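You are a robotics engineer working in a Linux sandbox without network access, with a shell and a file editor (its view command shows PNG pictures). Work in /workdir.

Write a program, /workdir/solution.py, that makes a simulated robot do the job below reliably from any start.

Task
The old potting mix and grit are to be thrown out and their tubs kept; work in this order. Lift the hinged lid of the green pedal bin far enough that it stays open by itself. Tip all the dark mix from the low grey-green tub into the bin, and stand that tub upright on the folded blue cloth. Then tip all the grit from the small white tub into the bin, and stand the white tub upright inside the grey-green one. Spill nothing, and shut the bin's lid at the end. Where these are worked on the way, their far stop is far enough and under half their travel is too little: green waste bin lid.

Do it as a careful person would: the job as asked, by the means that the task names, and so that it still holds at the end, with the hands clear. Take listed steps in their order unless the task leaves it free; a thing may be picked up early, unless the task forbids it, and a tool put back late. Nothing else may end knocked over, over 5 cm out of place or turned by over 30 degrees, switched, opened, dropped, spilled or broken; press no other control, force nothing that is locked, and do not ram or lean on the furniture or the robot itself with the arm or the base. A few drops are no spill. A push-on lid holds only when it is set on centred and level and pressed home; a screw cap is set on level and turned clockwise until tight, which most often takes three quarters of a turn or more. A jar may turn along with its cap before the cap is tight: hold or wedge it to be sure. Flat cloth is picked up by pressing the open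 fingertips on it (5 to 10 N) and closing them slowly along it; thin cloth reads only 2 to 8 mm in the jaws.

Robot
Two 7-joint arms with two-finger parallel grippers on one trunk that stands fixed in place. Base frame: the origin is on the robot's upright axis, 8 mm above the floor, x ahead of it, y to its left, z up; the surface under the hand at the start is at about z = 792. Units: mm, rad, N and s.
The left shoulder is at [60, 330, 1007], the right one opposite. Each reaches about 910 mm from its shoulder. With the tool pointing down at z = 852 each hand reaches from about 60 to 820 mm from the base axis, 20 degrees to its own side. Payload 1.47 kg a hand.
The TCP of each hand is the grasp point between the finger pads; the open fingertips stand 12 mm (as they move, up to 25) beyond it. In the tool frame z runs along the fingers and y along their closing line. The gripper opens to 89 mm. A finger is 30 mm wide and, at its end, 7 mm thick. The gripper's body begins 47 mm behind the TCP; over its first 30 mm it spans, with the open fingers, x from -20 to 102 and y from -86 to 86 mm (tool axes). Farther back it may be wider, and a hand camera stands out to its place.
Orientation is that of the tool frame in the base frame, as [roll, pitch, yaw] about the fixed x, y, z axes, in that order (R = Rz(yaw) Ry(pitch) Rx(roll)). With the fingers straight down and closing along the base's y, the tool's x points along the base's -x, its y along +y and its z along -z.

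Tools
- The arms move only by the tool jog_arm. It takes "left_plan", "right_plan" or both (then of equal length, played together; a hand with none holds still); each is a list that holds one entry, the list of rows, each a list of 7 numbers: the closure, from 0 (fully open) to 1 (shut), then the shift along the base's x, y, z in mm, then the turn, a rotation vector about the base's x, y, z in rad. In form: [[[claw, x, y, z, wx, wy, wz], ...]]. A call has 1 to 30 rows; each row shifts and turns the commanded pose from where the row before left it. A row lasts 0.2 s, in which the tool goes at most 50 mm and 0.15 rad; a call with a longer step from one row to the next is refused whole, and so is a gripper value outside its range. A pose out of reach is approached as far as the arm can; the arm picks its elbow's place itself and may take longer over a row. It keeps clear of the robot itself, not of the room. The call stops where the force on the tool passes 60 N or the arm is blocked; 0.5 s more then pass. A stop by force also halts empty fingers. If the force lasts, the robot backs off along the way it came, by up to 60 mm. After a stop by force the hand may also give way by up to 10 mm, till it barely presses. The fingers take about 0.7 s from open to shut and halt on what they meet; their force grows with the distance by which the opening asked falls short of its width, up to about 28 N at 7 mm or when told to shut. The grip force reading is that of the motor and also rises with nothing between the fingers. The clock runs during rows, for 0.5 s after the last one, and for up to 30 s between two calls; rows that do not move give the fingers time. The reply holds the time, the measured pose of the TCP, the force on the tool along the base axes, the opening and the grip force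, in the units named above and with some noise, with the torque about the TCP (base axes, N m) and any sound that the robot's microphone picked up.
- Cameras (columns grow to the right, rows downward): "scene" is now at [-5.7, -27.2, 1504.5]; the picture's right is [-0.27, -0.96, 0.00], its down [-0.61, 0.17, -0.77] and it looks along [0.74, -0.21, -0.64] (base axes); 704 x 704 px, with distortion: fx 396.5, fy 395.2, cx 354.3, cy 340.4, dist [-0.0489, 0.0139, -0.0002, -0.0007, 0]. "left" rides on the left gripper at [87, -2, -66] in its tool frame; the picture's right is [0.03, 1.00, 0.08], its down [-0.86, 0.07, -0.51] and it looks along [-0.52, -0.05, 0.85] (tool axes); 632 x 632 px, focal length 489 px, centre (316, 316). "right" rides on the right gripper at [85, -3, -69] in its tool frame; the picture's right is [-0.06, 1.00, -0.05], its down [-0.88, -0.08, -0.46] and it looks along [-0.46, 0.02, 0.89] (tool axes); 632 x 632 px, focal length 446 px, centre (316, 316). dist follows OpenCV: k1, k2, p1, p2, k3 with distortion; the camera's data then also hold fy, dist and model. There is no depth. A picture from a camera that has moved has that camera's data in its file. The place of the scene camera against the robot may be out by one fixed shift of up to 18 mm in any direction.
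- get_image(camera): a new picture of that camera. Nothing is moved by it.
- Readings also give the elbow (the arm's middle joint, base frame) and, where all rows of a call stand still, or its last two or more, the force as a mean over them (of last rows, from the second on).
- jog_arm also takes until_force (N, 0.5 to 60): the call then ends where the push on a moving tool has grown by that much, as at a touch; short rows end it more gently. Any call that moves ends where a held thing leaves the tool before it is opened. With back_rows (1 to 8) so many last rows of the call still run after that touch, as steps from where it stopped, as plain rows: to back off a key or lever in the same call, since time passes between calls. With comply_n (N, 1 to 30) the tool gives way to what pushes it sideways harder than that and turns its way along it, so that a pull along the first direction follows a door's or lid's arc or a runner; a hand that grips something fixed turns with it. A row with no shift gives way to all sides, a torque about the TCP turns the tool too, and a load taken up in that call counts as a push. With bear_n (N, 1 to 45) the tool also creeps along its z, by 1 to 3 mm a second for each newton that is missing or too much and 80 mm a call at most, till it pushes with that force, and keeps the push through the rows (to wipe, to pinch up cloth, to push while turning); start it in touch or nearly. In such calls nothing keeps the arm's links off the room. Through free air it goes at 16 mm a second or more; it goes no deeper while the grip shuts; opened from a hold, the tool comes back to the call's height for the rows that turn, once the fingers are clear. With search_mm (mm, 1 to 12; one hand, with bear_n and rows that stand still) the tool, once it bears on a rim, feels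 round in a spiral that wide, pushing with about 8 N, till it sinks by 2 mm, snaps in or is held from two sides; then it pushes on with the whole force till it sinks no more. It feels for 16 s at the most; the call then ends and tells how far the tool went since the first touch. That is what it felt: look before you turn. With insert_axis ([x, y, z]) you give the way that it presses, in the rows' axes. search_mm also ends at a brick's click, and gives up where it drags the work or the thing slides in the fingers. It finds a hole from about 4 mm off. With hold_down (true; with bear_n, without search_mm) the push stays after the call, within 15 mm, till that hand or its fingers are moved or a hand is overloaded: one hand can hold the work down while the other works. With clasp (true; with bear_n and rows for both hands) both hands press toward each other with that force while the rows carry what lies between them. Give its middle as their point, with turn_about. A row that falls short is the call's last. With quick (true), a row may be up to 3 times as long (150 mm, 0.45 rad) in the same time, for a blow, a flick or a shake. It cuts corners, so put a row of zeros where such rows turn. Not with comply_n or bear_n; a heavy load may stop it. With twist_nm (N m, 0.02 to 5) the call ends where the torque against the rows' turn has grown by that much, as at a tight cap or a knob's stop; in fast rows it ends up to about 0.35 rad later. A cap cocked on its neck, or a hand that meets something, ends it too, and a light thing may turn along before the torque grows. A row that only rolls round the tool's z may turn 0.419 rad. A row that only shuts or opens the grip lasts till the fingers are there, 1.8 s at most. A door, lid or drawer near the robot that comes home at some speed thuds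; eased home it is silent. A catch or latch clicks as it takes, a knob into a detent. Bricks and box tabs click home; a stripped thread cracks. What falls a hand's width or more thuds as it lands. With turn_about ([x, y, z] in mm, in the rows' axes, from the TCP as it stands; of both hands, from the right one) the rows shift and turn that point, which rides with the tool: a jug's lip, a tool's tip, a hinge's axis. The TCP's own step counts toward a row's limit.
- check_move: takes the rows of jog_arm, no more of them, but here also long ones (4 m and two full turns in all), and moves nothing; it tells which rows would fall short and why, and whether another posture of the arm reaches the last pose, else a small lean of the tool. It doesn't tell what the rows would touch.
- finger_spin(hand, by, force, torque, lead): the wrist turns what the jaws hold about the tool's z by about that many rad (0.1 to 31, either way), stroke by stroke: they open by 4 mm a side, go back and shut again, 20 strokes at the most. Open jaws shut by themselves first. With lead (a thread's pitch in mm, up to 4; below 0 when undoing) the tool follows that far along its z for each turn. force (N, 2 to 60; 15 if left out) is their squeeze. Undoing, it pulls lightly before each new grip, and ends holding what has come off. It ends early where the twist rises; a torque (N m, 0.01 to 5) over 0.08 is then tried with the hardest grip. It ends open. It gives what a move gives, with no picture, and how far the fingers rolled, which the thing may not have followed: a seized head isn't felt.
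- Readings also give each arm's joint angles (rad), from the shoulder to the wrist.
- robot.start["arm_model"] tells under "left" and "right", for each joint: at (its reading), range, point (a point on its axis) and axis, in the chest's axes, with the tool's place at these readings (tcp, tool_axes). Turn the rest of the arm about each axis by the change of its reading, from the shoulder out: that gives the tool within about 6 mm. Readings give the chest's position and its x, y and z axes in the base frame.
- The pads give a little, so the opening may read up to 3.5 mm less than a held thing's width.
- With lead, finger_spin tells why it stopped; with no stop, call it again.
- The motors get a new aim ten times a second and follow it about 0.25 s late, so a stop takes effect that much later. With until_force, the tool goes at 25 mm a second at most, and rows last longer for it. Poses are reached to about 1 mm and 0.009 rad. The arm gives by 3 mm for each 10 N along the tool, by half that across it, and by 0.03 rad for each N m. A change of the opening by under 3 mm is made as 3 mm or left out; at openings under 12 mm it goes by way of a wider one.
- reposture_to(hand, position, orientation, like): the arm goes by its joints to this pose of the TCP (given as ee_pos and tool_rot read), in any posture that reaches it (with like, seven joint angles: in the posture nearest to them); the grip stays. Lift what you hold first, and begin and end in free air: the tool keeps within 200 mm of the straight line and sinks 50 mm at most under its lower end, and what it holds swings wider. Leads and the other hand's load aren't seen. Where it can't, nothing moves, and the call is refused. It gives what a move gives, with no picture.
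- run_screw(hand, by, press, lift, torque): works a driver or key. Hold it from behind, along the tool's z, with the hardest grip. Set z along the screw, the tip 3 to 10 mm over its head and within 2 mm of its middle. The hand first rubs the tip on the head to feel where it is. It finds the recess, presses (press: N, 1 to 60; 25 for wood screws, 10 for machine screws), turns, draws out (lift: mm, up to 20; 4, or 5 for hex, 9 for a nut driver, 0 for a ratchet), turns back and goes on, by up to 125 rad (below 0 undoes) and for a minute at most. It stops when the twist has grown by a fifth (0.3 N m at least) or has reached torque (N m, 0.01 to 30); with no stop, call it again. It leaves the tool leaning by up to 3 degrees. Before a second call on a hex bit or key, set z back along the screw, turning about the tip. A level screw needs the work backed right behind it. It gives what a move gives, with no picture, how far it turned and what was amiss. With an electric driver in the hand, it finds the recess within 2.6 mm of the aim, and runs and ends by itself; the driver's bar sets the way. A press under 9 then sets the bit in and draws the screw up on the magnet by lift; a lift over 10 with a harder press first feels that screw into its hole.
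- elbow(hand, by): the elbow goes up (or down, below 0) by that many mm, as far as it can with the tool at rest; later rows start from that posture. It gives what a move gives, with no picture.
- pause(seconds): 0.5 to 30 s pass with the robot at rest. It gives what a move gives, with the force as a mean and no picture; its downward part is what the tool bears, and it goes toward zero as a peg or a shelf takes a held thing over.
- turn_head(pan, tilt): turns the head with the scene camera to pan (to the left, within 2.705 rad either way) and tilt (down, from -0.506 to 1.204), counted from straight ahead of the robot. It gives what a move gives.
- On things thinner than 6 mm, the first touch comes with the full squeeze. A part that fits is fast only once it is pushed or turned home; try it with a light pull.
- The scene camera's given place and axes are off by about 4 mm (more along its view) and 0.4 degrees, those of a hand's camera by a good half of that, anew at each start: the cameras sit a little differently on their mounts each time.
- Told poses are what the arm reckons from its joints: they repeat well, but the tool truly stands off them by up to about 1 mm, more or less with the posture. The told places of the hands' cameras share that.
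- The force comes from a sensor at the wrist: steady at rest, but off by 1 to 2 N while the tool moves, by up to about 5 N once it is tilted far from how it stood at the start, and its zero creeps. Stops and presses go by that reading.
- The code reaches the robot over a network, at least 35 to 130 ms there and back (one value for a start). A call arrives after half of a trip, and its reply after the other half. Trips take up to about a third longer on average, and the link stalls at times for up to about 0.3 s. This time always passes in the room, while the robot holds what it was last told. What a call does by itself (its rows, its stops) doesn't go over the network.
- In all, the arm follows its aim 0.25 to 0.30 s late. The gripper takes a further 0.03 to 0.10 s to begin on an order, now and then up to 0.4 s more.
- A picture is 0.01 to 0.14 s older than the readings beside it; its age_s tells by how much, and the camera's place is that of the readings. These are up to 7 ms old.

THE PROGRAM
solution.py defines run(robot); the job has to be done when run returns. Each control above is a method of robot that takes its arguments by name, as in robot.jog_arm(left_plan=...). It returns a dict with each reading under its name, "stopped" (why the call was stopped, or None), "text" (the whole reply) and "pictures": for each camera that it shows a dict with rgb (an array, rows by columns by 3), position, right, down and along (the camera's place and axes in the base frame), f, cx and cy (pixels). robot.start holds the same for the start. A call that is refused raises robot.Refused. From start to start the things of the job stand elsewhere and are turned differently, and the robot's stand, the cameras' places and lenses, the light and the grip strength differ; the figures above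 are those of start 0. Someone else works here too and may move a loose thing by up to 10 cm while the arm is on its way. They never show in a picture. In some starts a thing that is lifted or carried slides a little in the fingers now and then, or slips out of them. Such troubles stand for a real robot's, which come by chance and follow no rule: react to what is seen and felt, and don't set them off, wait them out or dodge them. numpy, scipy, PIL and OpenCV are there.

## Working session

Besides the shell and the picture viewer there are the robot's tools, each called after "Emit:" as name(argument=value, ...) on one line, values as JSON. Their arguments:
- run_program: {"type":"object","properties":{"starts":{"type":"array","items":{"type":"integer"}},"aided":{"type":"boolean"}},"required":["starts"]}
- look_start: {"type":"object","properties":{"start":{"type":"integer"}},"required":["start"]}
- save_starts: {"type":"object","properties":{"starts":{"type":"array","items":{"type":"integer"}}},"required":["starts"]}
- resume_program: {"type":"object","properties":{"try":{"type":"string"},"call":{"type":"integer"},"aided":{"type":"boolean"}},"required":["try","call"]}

Start 0 reads:
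time_s: 0.0
left_ee_pos: [326.0, 330.1, 1229.4]
left_tool_rot: [-3.14, 0.002, 3.136]
left_force: [0.0, 0.0, 0.0]
left_ft_torque: [0.0, 0.0, 0.0]
left_width: 88.8
left_grasp_force: 0.0
left_joint angles: [1.562, -0.918, -0.565, 1.691, -0.557, 2.203, -2.306]
left_elbow: [86.1, 536.0, 1219.9]
right_ee_pos: [326.6, -330.6, 1230.0]
right_tool_rot: [3.138, 0.002, -3.14]
right_force: [0.0, 0.0, 0.0]
right_ft_torque: [0.0, 0.0, 0.0]
right_width: 88.8
right_grasp_force: 0.1
right_joint angles: [1.136, -0.735, -0.52, 1.724, -0.382, 2.046, -2.59]
right_elbow: [15.0, -488.0, 1255.0]
chest position: [-0.1, -0.0, 1006.9]
chest axes: [[1.0, 0.0, 0.0], [0.0, 1.0, 0.0], [0.0, 0.0, 1.0]]
head pan, tilt: [-0.276, 0.693]
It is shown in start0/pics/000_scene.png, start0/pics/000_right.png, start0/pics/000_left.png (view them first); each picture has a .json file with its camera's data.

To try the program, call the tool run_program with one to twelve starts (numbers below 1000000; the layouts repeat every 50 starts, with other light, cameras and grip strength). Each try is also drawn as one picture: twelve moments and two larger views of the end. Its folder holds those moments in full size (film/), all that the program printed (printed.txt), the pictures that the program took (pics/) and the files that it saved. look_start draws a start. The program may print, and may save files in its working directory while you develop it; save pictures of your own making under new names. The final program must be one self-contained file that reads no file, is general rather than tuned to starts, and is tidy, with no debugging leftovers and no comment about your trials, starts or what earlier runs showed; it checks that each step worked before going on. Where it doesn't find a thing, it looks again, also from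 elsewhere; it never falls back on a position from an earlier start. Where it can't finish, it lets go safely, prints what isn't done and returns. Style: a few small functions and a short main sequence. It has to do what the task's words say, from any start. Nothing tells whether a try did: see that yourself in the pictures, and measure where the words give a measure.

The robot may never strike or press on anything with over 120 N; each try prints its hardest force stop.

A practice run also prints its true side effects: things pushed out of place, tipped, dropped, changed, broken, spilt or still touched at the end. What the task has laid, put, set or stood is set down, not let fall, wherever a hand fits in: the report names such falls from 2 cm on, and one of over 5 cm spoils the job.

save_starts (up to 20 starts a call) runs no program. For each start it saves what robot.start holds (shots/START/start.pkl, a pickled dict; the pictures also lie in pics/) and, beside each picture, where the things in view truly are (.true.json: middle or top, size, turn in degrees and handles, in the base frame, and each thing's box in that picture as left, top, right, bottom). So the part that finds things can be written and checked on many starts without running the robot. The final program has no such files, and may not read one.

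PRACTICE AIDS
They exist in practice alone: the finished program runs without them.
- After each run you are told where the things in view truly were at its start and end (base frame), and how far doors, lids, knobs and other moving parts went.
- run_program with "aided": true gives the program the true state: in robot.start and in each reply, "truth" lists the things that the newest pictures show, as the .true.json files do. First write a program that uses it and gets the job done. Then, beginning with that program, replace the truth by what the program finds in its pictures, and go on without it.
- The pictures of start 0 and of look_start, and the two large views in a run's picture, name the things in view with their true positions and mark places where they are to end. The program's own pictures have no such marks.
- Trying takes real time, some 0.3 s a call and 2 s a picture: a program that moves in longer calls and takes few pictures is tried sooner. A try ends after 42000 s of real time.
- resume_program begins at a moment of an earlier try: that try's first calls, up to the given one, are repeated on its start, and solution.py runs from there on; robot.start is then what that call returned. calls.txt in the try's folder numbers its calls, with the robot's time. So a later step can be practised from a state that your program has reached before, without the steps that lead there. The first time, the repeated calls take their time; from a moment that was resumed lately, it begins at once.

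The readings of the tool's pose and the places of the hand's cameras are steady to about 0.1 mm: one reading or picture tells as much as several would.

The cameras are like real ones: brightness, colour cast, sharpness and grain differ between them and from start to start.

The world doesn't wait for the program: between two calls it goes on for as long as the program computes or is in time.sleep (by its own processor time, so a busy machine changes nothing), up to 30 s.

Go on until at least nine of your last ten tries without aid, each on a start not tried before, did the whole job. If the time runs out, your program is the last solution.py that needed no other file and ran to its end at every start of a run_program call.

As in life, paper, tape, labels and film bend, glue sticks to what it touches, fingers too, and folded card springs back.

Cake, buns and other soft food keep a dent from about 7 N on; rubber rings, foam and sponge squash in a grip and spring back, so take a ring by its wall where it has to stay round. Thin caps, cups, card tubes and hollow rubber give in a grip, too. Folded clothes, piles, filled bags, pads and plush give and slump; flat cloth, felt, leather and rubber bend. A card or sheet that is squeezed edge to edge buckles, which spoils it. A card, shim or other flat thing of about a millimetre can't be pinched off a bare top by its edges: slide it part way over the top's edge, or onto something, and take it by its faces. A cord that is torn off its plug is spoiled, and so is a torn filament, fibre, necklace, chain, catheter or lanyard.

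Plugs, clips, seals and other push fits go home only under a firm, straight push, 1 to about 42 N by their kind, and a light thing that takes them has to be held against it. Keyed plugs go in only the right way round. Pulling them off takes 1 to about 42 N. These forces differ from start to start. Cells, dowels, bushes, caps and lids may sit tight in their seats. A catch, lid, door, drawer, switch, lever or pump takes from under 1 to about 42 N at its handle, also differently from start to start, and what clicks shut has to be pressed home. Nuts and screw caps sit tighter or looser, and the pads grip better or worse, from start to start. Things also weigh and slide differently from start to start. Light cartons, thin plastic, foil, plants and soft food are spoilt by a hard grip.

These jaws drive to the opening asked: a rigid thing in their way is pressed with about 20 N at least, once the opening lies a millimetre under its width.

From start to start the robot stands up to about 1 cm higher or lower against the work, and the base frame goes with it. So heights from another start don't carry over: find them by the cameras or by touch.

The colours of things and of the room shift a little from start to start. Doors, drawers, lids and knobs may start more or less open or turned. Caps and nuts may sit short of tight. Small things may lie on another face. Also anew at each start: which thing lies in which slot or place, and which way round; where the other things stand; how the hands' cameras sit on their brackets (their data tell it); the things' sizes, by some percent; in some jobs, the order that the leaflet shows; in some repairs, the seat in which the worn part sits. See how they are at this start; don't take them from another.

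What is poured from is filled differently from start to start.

```bash
cd /workdir && ls -laR . | head -50 && cat start0/pics/*.json; nproc; free -g; python3 -V
```

```text
.:
total 16
drwxr-xr-x  4 agent agent 4096 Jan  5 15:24 .
drwxr-xr-x 22 root  root  4096 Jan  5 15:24 ..
drwxr-xr-x  2 agent agent 4096 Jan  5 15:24 pics
drwxr-xr-x  3 agent agent 4096 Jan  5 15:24 start0

./pics:
total 8
drwxr-xr-x 2 agent agent 4096 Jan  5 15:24 .
drwxr-xr-x 4 agent agent 4096 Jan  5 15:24 ..

./start0:
total 12
drwxr-xr-x 3 agent agent 4096 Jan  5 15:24 .
drwxr-xr-x 4 agent agent 4096 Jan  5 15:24 ..
drwxr-xr-x 2 agent agent 4096 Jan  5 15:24 pics

./start0/pics:
total 1752
drwxr-xr-x 2 agent agent   4096 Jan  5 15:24 .
drwxr-xr-x 3 agent agent   4096 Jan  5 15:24 ..
-rw-r--r-- 1 agent agent    197 Jan  1  1970 000_left.json
-rw-r--r-- 1 agent agent 586366 Jan  1  1970 000_left.png
-rw-r--r-- 1 agent agent    197 Jan  1  1970 000_right.json
-rw-r--r-- 1 agent agent 509467 Jan  1  1970 000_right.png
-rw-r--r-- 1 agent agent    276 Jan  1  1970 000_scene.json
-rw-r--r-- 1 agent agent 668088 Jan  1  1970 000_scene.png
{"position": [240.3, 328.9, 1293.2], "right": [-0.025, 0.9965, -0.0806], "down": [0.8547, 0.0631, 0.5153], "along": [0.5186, -0.0561, -0.8532], "f": 489.1, "cx": 316.0, "cy": 316.0, "age_s": 0.088}{"position": [241.2, -333.8, 1298.4], "right": [0.0572, 0.9968, 0.0565], "down": [0.8833, -0.0769, 0.4623], "along": [0.4651, 0.0235, -0.8849], "f": 446.5, "cx": 316.0, "cy": 316.0, "age_s": 0.075}{"position": [-5.7, -27.2, 1504.5], "right": [-0.2719, -0.9623, 0.0], "down": [-0.6148, 0.1737, -0.7693], "along": [0.7404, -0.2092, -0.6388], "f": 396.5, "cx": 354.3, "cy": 340.4, "fy": 395.2, "dist": [-0.0489, 0.0139, -0.0002, -0.0007, 0], "model": "radial", "age_s": 0.081}2
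               total        used        free      shared  buff/cache   available
Mem:               3           0           3           0           0           3
Swap:              0           0           0
Python 3.13.15
```

View /workdir/start0/pics/000_scene.png

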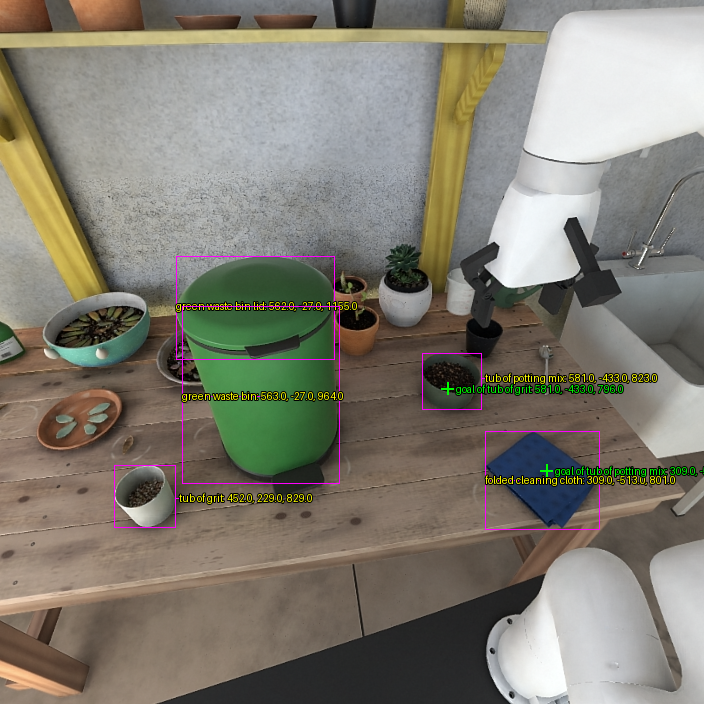

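View /workdir/start0/pics/000_right.png

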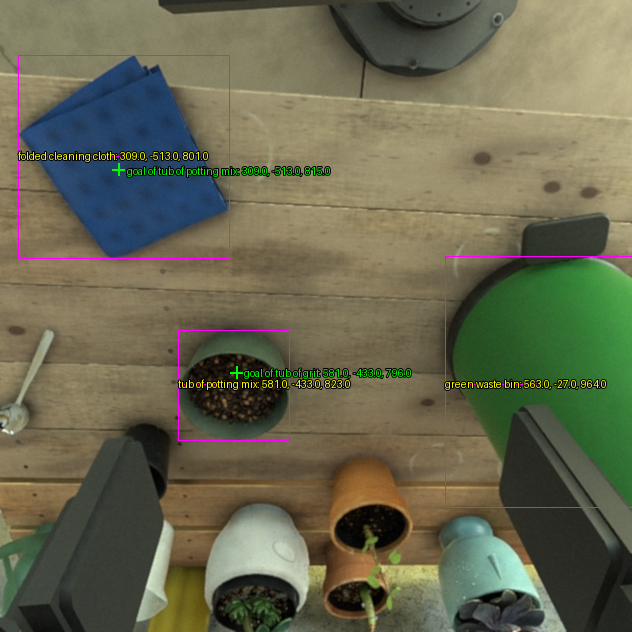

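View /workdir/start0/pics/000_left.png

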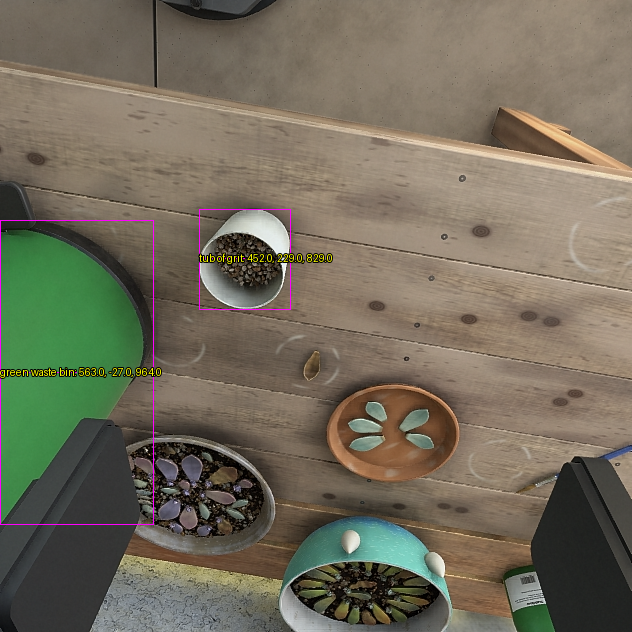

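Emit:
save_starts(starts=[0,1,2,3,4,5,6,7,8,9,10,11,12,13,14,15,16,17,18,19])

```text
shots/0: start.pkl, pics/000_scene.true.json, pics/000_right.true.json, pics/000_left.true.json
shots/1: start.pkl, pics/000_scene.true.json, pics/000_right.true.json, pics/000_left.true.json
shots/2: start.pkl, pics/000_scene.true.json, pics/000_right.true.json, pics/000_left.true.json
shots/3: start.pkl, pics/000_scene.true.json, pics/000_right.true.json, pics/000_left.true.json
shots/4: start.pkl, pics/000_scene.true.json, pics/000_right.true.json, pics/000_left.true.json
shots/5: start.pkl, pics/000_scene.true.json, pics/000_right.true.json, pics/000_left.true.json
shots/6: start.pkl, pics/000_scene.true.json, pics/000_right.true.json, pics/000_left.true.json
shots/7: start.pkl, pics/000_scene.true.json, pics/000_right.true.json, pics/000_left.true.json
shots/8: start.pkl, pics/000_scene.true.json, pics/000_right.true.json, pics/000_left.true.json
shots/9: start.pkl, pics/000_scene.true.json, pics/000_right.true.json, pics/000_left.true.json
shots/10: start.pkl, pics/000_scene.true.json, pics/000_right.true.json, pics/000_left.true.json
shots/11: start.pkl, pics/000_scene.true.json, pics/000_right.true.json, pics/000_left.true.json
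shots/12: start.pkl, pics/000_scene.true.json, pics/000_right.true.json, pics/000_left.true.json
shots/13: start.pkl, pics/000_scene.true.json, pics/000_right.true.json, pics/000_left.true.json
shots/14: start.pkl, pics/000_scene.true.json, pics/000_right.true.json, pics/000_left.true.json
shots/15: start.pkl, pics/000_scene.true.json, pics/000_right.true.json, pics/000_left.true.json
shots/16: start.pkl, pics/000_scene.true.json, pics/000_right.true.json, pics/000_left.true.json
shots/17: start.pkl, pics/000_scene.true.json, pics/000_right.true.json, pics/000_left.true.json
shots/18: start.pkl, pics/000_scene.true.json, pics/000_right.true.json, pics/000_left.true.json
shots/19: start.pkl, pics/000_scene.true.json, pics/000_right.true.json, pics/000_left.true.json
```

```bash
cd /workdir && ls shots/0 shots/0/pics; cat shots/0/pics/*.true.json; python3 -c "
import pickle
d=pickle.load(open('shots/0/start.pkl','rb'))
for k,v in d.items():
    if k=='pictures':
        for c,p in v.items(): print(c,{a:(b if a!='rgb' else b.shape) for a,b in p.items()})
    else: print(k,v)
"; pip list 2>/dev/null
```

```text
shots/0:
pics
start.pkl

shots/0/pics:
000_left.json
000_left.png
000_left.true.json
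000_right.json
000_right.png
000_right.true.json
000_scene.json
000_scene.png
000_scene.true.json
{"time_s": 0.0, "things": [{"name": "green waste bin lid", "centre": [562.0, -27.0, 1155.0], "handles": [[426.0, -40.0, 1143.0]], "moves": "turns", "axis": [-0.09, 1.0, 0.0], "pivot": [687.0, -16.0, 1141.0], "now": -0.0, "shut_open": [0.0, 94.0]}, {"name": "tub of potting mix", "centre": [581.0, -433.0, 823.0], "size": [136.0, 133.0, 62.0], "yaw": 144.0, "tilt": 0, "foot_top_z": [792.0, 854.0]}, {"name": "green waste bin", "centre": [563.0, -27.0, 964.0], "size": [250.0, 250.0, 345.0], "yaw": -85.0, "tilt": 0, "foot_top_z": [792.0, 1137.0], "box": [0, 220, 153, 524]}, {"name": "folded cleaning cloth", "centre": [309.0, -513.0, 801.0], "corners": [[413.0, -554.0, 805.0], [362.0, -415.0, 805.0], [205.0, -472.0, 804.0], [256.0, -611.0, 805.0]], "top_z": 811.0}, {"name": "tub of grit", "centre": [452.0, 229.0, 829.0], "size": [84.0, 82.0, 75.0], "yaw": -49.0, "tilt": 0, "foot_top_z": [792.0, 867.0], "box": [199, 209, 290, 309]}, {"name": "soil tub", "top": [581.0, -433.0, 796.0], "size": [88.0, 88.0], "yaw": 144.0}]}{"time_s": 0.0, "things": [{"name": "green waste bin lid", "centre": [562.0, -27.0, 1155.0], "handles": [[426.0, -40.0, 1143.0]], "moves": "turns", "axis": [-0.09, 1.0, 0.0], "pivot": [687.0, -16.0, 1141.0], "now": -0.0, "shut_open": [0.0, 94.0]}, {"name": "tub of potting mix", "centre": [581.0, -433.0, 823.0], "size": [136.0, 133.0, 62.0], "yaw": 144.0, "tilt": 0, "foot_top_z": [792.0, 854.0], "box": [178, 330, 289, 440]}, {"name": "green waste bin", "centre": [563.0, -27.0, 964.0], "size": [250.0, 250.0, 345.0], "yaw": -85.0, "tilt": 0, "foot_top_z": [792.0, 1137.0], "box": [445, 256, 632, 507]}, {"name": "folded cleaning cloth", "centre": [309.0, -513.0, 801.0], "corners":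 [[413.0, -554.0, 805.0], [362.0, -415.0, 805.0], [205.0, -472.0, 804.0], [256.0, -611.0, 805.0]], "top_z": 811.0, "box": [18, 55, 229, 258]}, {"name": "tub of grit", "centre": [452.0, 229.0, 829.0], "size": [84.0, 82.0, 75.0], "yaw": -49.0, "tilt": 0, "foot_top_z": [792.0, 867.0]}, {"name": "soil tub", "top": [581.0, -433.0, 796.0], "size": [88.0, 88.0], "yaw": 144.0}]}{"time_s": 0.0, "things": [{"name": "green waste bin lid", "centre": [562.0, -27.0, 1155.0], "handles": [[426.0, -40.0, 1143.0]], "moves": "turns", "axis": [-0.09, 1.0, 0.0], "pivot": [687.0, -16.0, 1141.0], "now": -0.0, "shut_open": [0.0, 94.0], "box": [176, 256, 334, 359]}, {"name": "tub of potting mix", "centre": [581.0, -433.0, 823.0], "size": [136.0, 133.0, 62.0], "yaw": 144.0, "tilt": 0, "foot_top_z": [792.0, 854.0], "box": [422, 353, 481, 409]}, {"name": "green waste bin", "centre": [563.0, -27.0, 964.0], "size": [250.0, 250.0, 345.0], "yaw": -85.0, "tilt": 0, "foot_top_z": [792.0, 1137.0], "box": [182, 306, 339, 483]}, {"name": "folded cleaning cloth", "centre": [309.0, -513.0, 801.0], "corners": [[413.0, -554.0, 805.0], [362.0, -415.0, 805.0], [205.0, -472.0, 804.0], [256.0, -611.0, 805.0]], "top_z": 811.0, "box": [485, 431, 599, 529]}, {"name": "tub of grit", "centre": [452.0, 229.0, 829.0], "size": [84.0, 82.0, 75.0], "yaw": -49.0, "tilt": 0, "foot_top_z": [792.0, 867.0], "box": [114, 465, 175, 527]}, {"name": "soil tub", "top": [581.0, -433.0, 796.0], "size": [88.0, 88.0], "yaw": 144.0}]}stopped None
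text time_s: 0.0
left_ee_pos: [326.0, 330.1, 1229.4]
left_tool_rot: [-3.14, 0.002, 3.136]
left_force: [0.0, 0.0, 0.0]
left_ft_torque: [0.0, 0.0, 0.0]
left_width: 88.8
left_grasp_force: 0.0
left_joint angles: [1.562, -0.918, -0.565, 1.691, -0.557, 2.203, -2.306]
left_elbow: [86.1, 536.0, 1219.9]
right_ee_pos: [326.6, -330.6, 1230.0]
right_tool_rot: [3.138, 0.002, -3.14]
right_force: [0.0, 0.0, 0.0]
right_ft_torque: [0.0, 0.0, 0.0]
right_width: 88.8
right_grasp_force: 0.1
right_joint angles: [1.136, -0.735, -0.52, 1.724, -0.382, 2.046, -2.59]
right_elbow: [15.0, -488.0, 1255.0]
chest position: [-0.1, -0.0, 1006.9]
chest axes: [[1.0, 0.0, 0.0], [0.0, 1.0, 0.0], [0.0, 0.0, 1.0]]
head pan, tilt: [-0.276, 0.693]
time_s 0.0
left_ee_pos [326.0, 330.1, 1229.4]
left_tool_rot [-3.14, 0.002, 3.136]
left_force [0.0, 0.0, 0.0]
left_ft_torque [0.0, 0.0, 0.0]
left_width 88.8
left_grasp_force 0.0
left_joint angles [1.562, -0.918, -0.565, 1.691, -0.557, 2.203, -2.306]
left_elbow [86.1, 536.0, 1219.9]
right_ee_pos [326.6, -330.6, 1230.0]
right_tool_rot [3.138, 0.002, -3.14]
right_force [0.0, 0.0, 0.0]
right_ft_torque [0.0, 0.0, 0.0]
right_width 88.8
right_grasp_force 0.1
right_joint angles [1.136, -0.735, -0.52, 1.724, -0.382, 2.046, -2.59]
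right_elbow [15.0, -488.0, 1255.0]
chest position [-0.1, -0.0, 1006.9]
chest axes [[1.0, 0.0, 0.0], [0.0, 1.0, 0.0], [0.0, 0.0, 1.0]]
head pan, tilt [-0.276, 0.693]
scene {'position': array([  -5.7,  -27.2, 1504.5]), 'right': array([-0.2719, -0.9623,  0.    ]), 'down': array([-0.6148,  0.1737, -0.7693]), 'along': array([ 0.7404, -0.2092, -0.6388]), 'f': 396.5, 'cx': 354.3, 'cy': 340.4, 'fy': 395.2, 'dist': array([-0.0489,  0.0139, -0.0002, -0.0007,  0.    ]), 'model': 'radial', 'age_s': 0.081, 'rgb': (704, 704, 3)}
right {'position': array([ 241.2, -333.8, 1298.4]), 'right': array([0.0572, 0.9968, 0.0565]), 'down': array([ 0.8833, -0.0769,  0.4623]), 'along': array([ 0.4651,  0.0235, -0.8849]), 'f': 446.5, 'cx': 316.0, 'cy': 316.0, 'age_s': 0.075, 'rgb': (632, 632, 3)}
left {'position': array([ 240.3,  328.9, 1293.2]), 'right': array([-0.025 ,  0.9965, -0.0806]), 'down': array([0.8547, 0.0631, 0.5153]), 'along': array([ 0.5186, -0.0561, -0.8532]), 'f': 489.1, 'cx': 316.0, 'cy': 316.0, 'age_s': 0.088, 'rgb': (632, 632, 3)}
arm_model {'left': {'at': [1.56259, -0.91857, -0.56601, 1.69105, -0.55711, 2.20295, -2.30541], 'range': [[-3.05433, 3.05433], [-2.02458, 2.05949], [-3.05433, 3.05433], [-0.05236, 3.15905], [-3.05433, 3.05433], [-1.65806, 3.10669], [-3.05433, 3.05433]], 'point': [[60.0, 330.0, 0.0], [60.0, 330.0, 0.0], [58.1, 562.8, 177.8], [86.5, 536.2, 213.1], [275.0, 387.2, 469.1], [275.0, 387.2, 469.1], [325.9, 330.3, 372.3]], 'axis': [[0.0, 0.0, -1.0], [1.0, 0.0081, 0.0], [0.0065, -0.7947, -0.607], [0.8414, 0.3324, -0.4262], [-0.5373, 0.5997, -0.5931], [0.745, 0.667, -0.0005], [-0.0015, 0.0024, 1.0]], 'slides': [False, False, False, False, False, False, False], 'tcp': [326.1, 330.0, 222.5], 'tool_axes': [[-1.0, 0.0045, -0.0015], [0.0045, 1.0, -0.0024], [0.0015, -0.0024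, -1.0]]}, 'right': {'at': [1.13691, -0.73409, -0.51958, 1.72508, -0.38205, 2.04553, -2.59042], 'range': [[-3.05433, 3.05433], [-2.02458, 2.05949], [-3.05433, 3.05433], [-0.05236, 3.15905], [-3.05433, 3.05433], [-1.65806, 3.10669], [-3.05433, 3.05433]], 'point': [[60.0, -330.0, 0.0], [60.0, -330.0, 0.0], [-22.5, -508.1, 217.6], [15.4, -488.3, 248.1], [261.4, -371.1, 469.6], [261.4, -371.1, 469.6], [326.3, -330.9, 372.8]], 'axis': [[0.0, 0.0, 1.0], [-0.9074, 0.4204, 0.0], [-0.2816, -0.6078, 0.7425], [-0.6326, 0.6994, 0.3326], [0.7562, 0.465, 0.4604], [-0.5246, 0.8513, 0.0018], [0.0022, 0.0035, -1.0]], 'slides': [False, False, False, False, False, False, False], 'tcp': [326.6, -330.4, 223.0], 'tool_axes': [[-1.0, -0.001, -0.0022], [-0.001, 1.0, 0.0034], [0.0022, 0.0035, -1.0]]}}
```

```bash
cd /workdir && mkdir -p dev && cat > dev/sheet.py <<'E'
import sys
from PIL import Image, ImageDraw
def sheet(files,out,cols=3,size=None,labels=None):
    ims=[Image.open(f).convert('RGB') if isinstance(f,str) else Image.fromarray(f) for f in files]
    if size: ims=[i.resize((size,int(size*i.height/i.width)),Image.LANCZOS) for i in ims]
    w=max(i.width for i in ims);h=max(i.height for i in ims)
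    S=Image.new('RGB',(w*cols,h*((len(ims)+cols-1)//cols)))
    for k,i in enumerate(ims):
        S.paste(i,(k%cols*w,k//cols*h))
        ImageDraw.Draw(S).text((k%cols*w+3,k//cols*h+3),str(labels[k]) if labels else (files[k][-40:] if isinstance(files[k],str) else str(k)),fill=(255,255,0))
    S.save(out)
if __name__=='__main__':
    sheet(sys.argv[4:],sys.argv[1],int(sys.argv[2]),int(sys.argv[3]))
E
python3 dev/sheet.py /tmp/a.png 3 600 shots/{1,2,3,4,5,6,7,8,9}/pics/000_scene.png;python3 dev/sheet.py /tmp/b.png 3 600 shots/{10,11,12,13,14,15,16,17,18}/pics/000_scene.png
```

```text
(no output)
```

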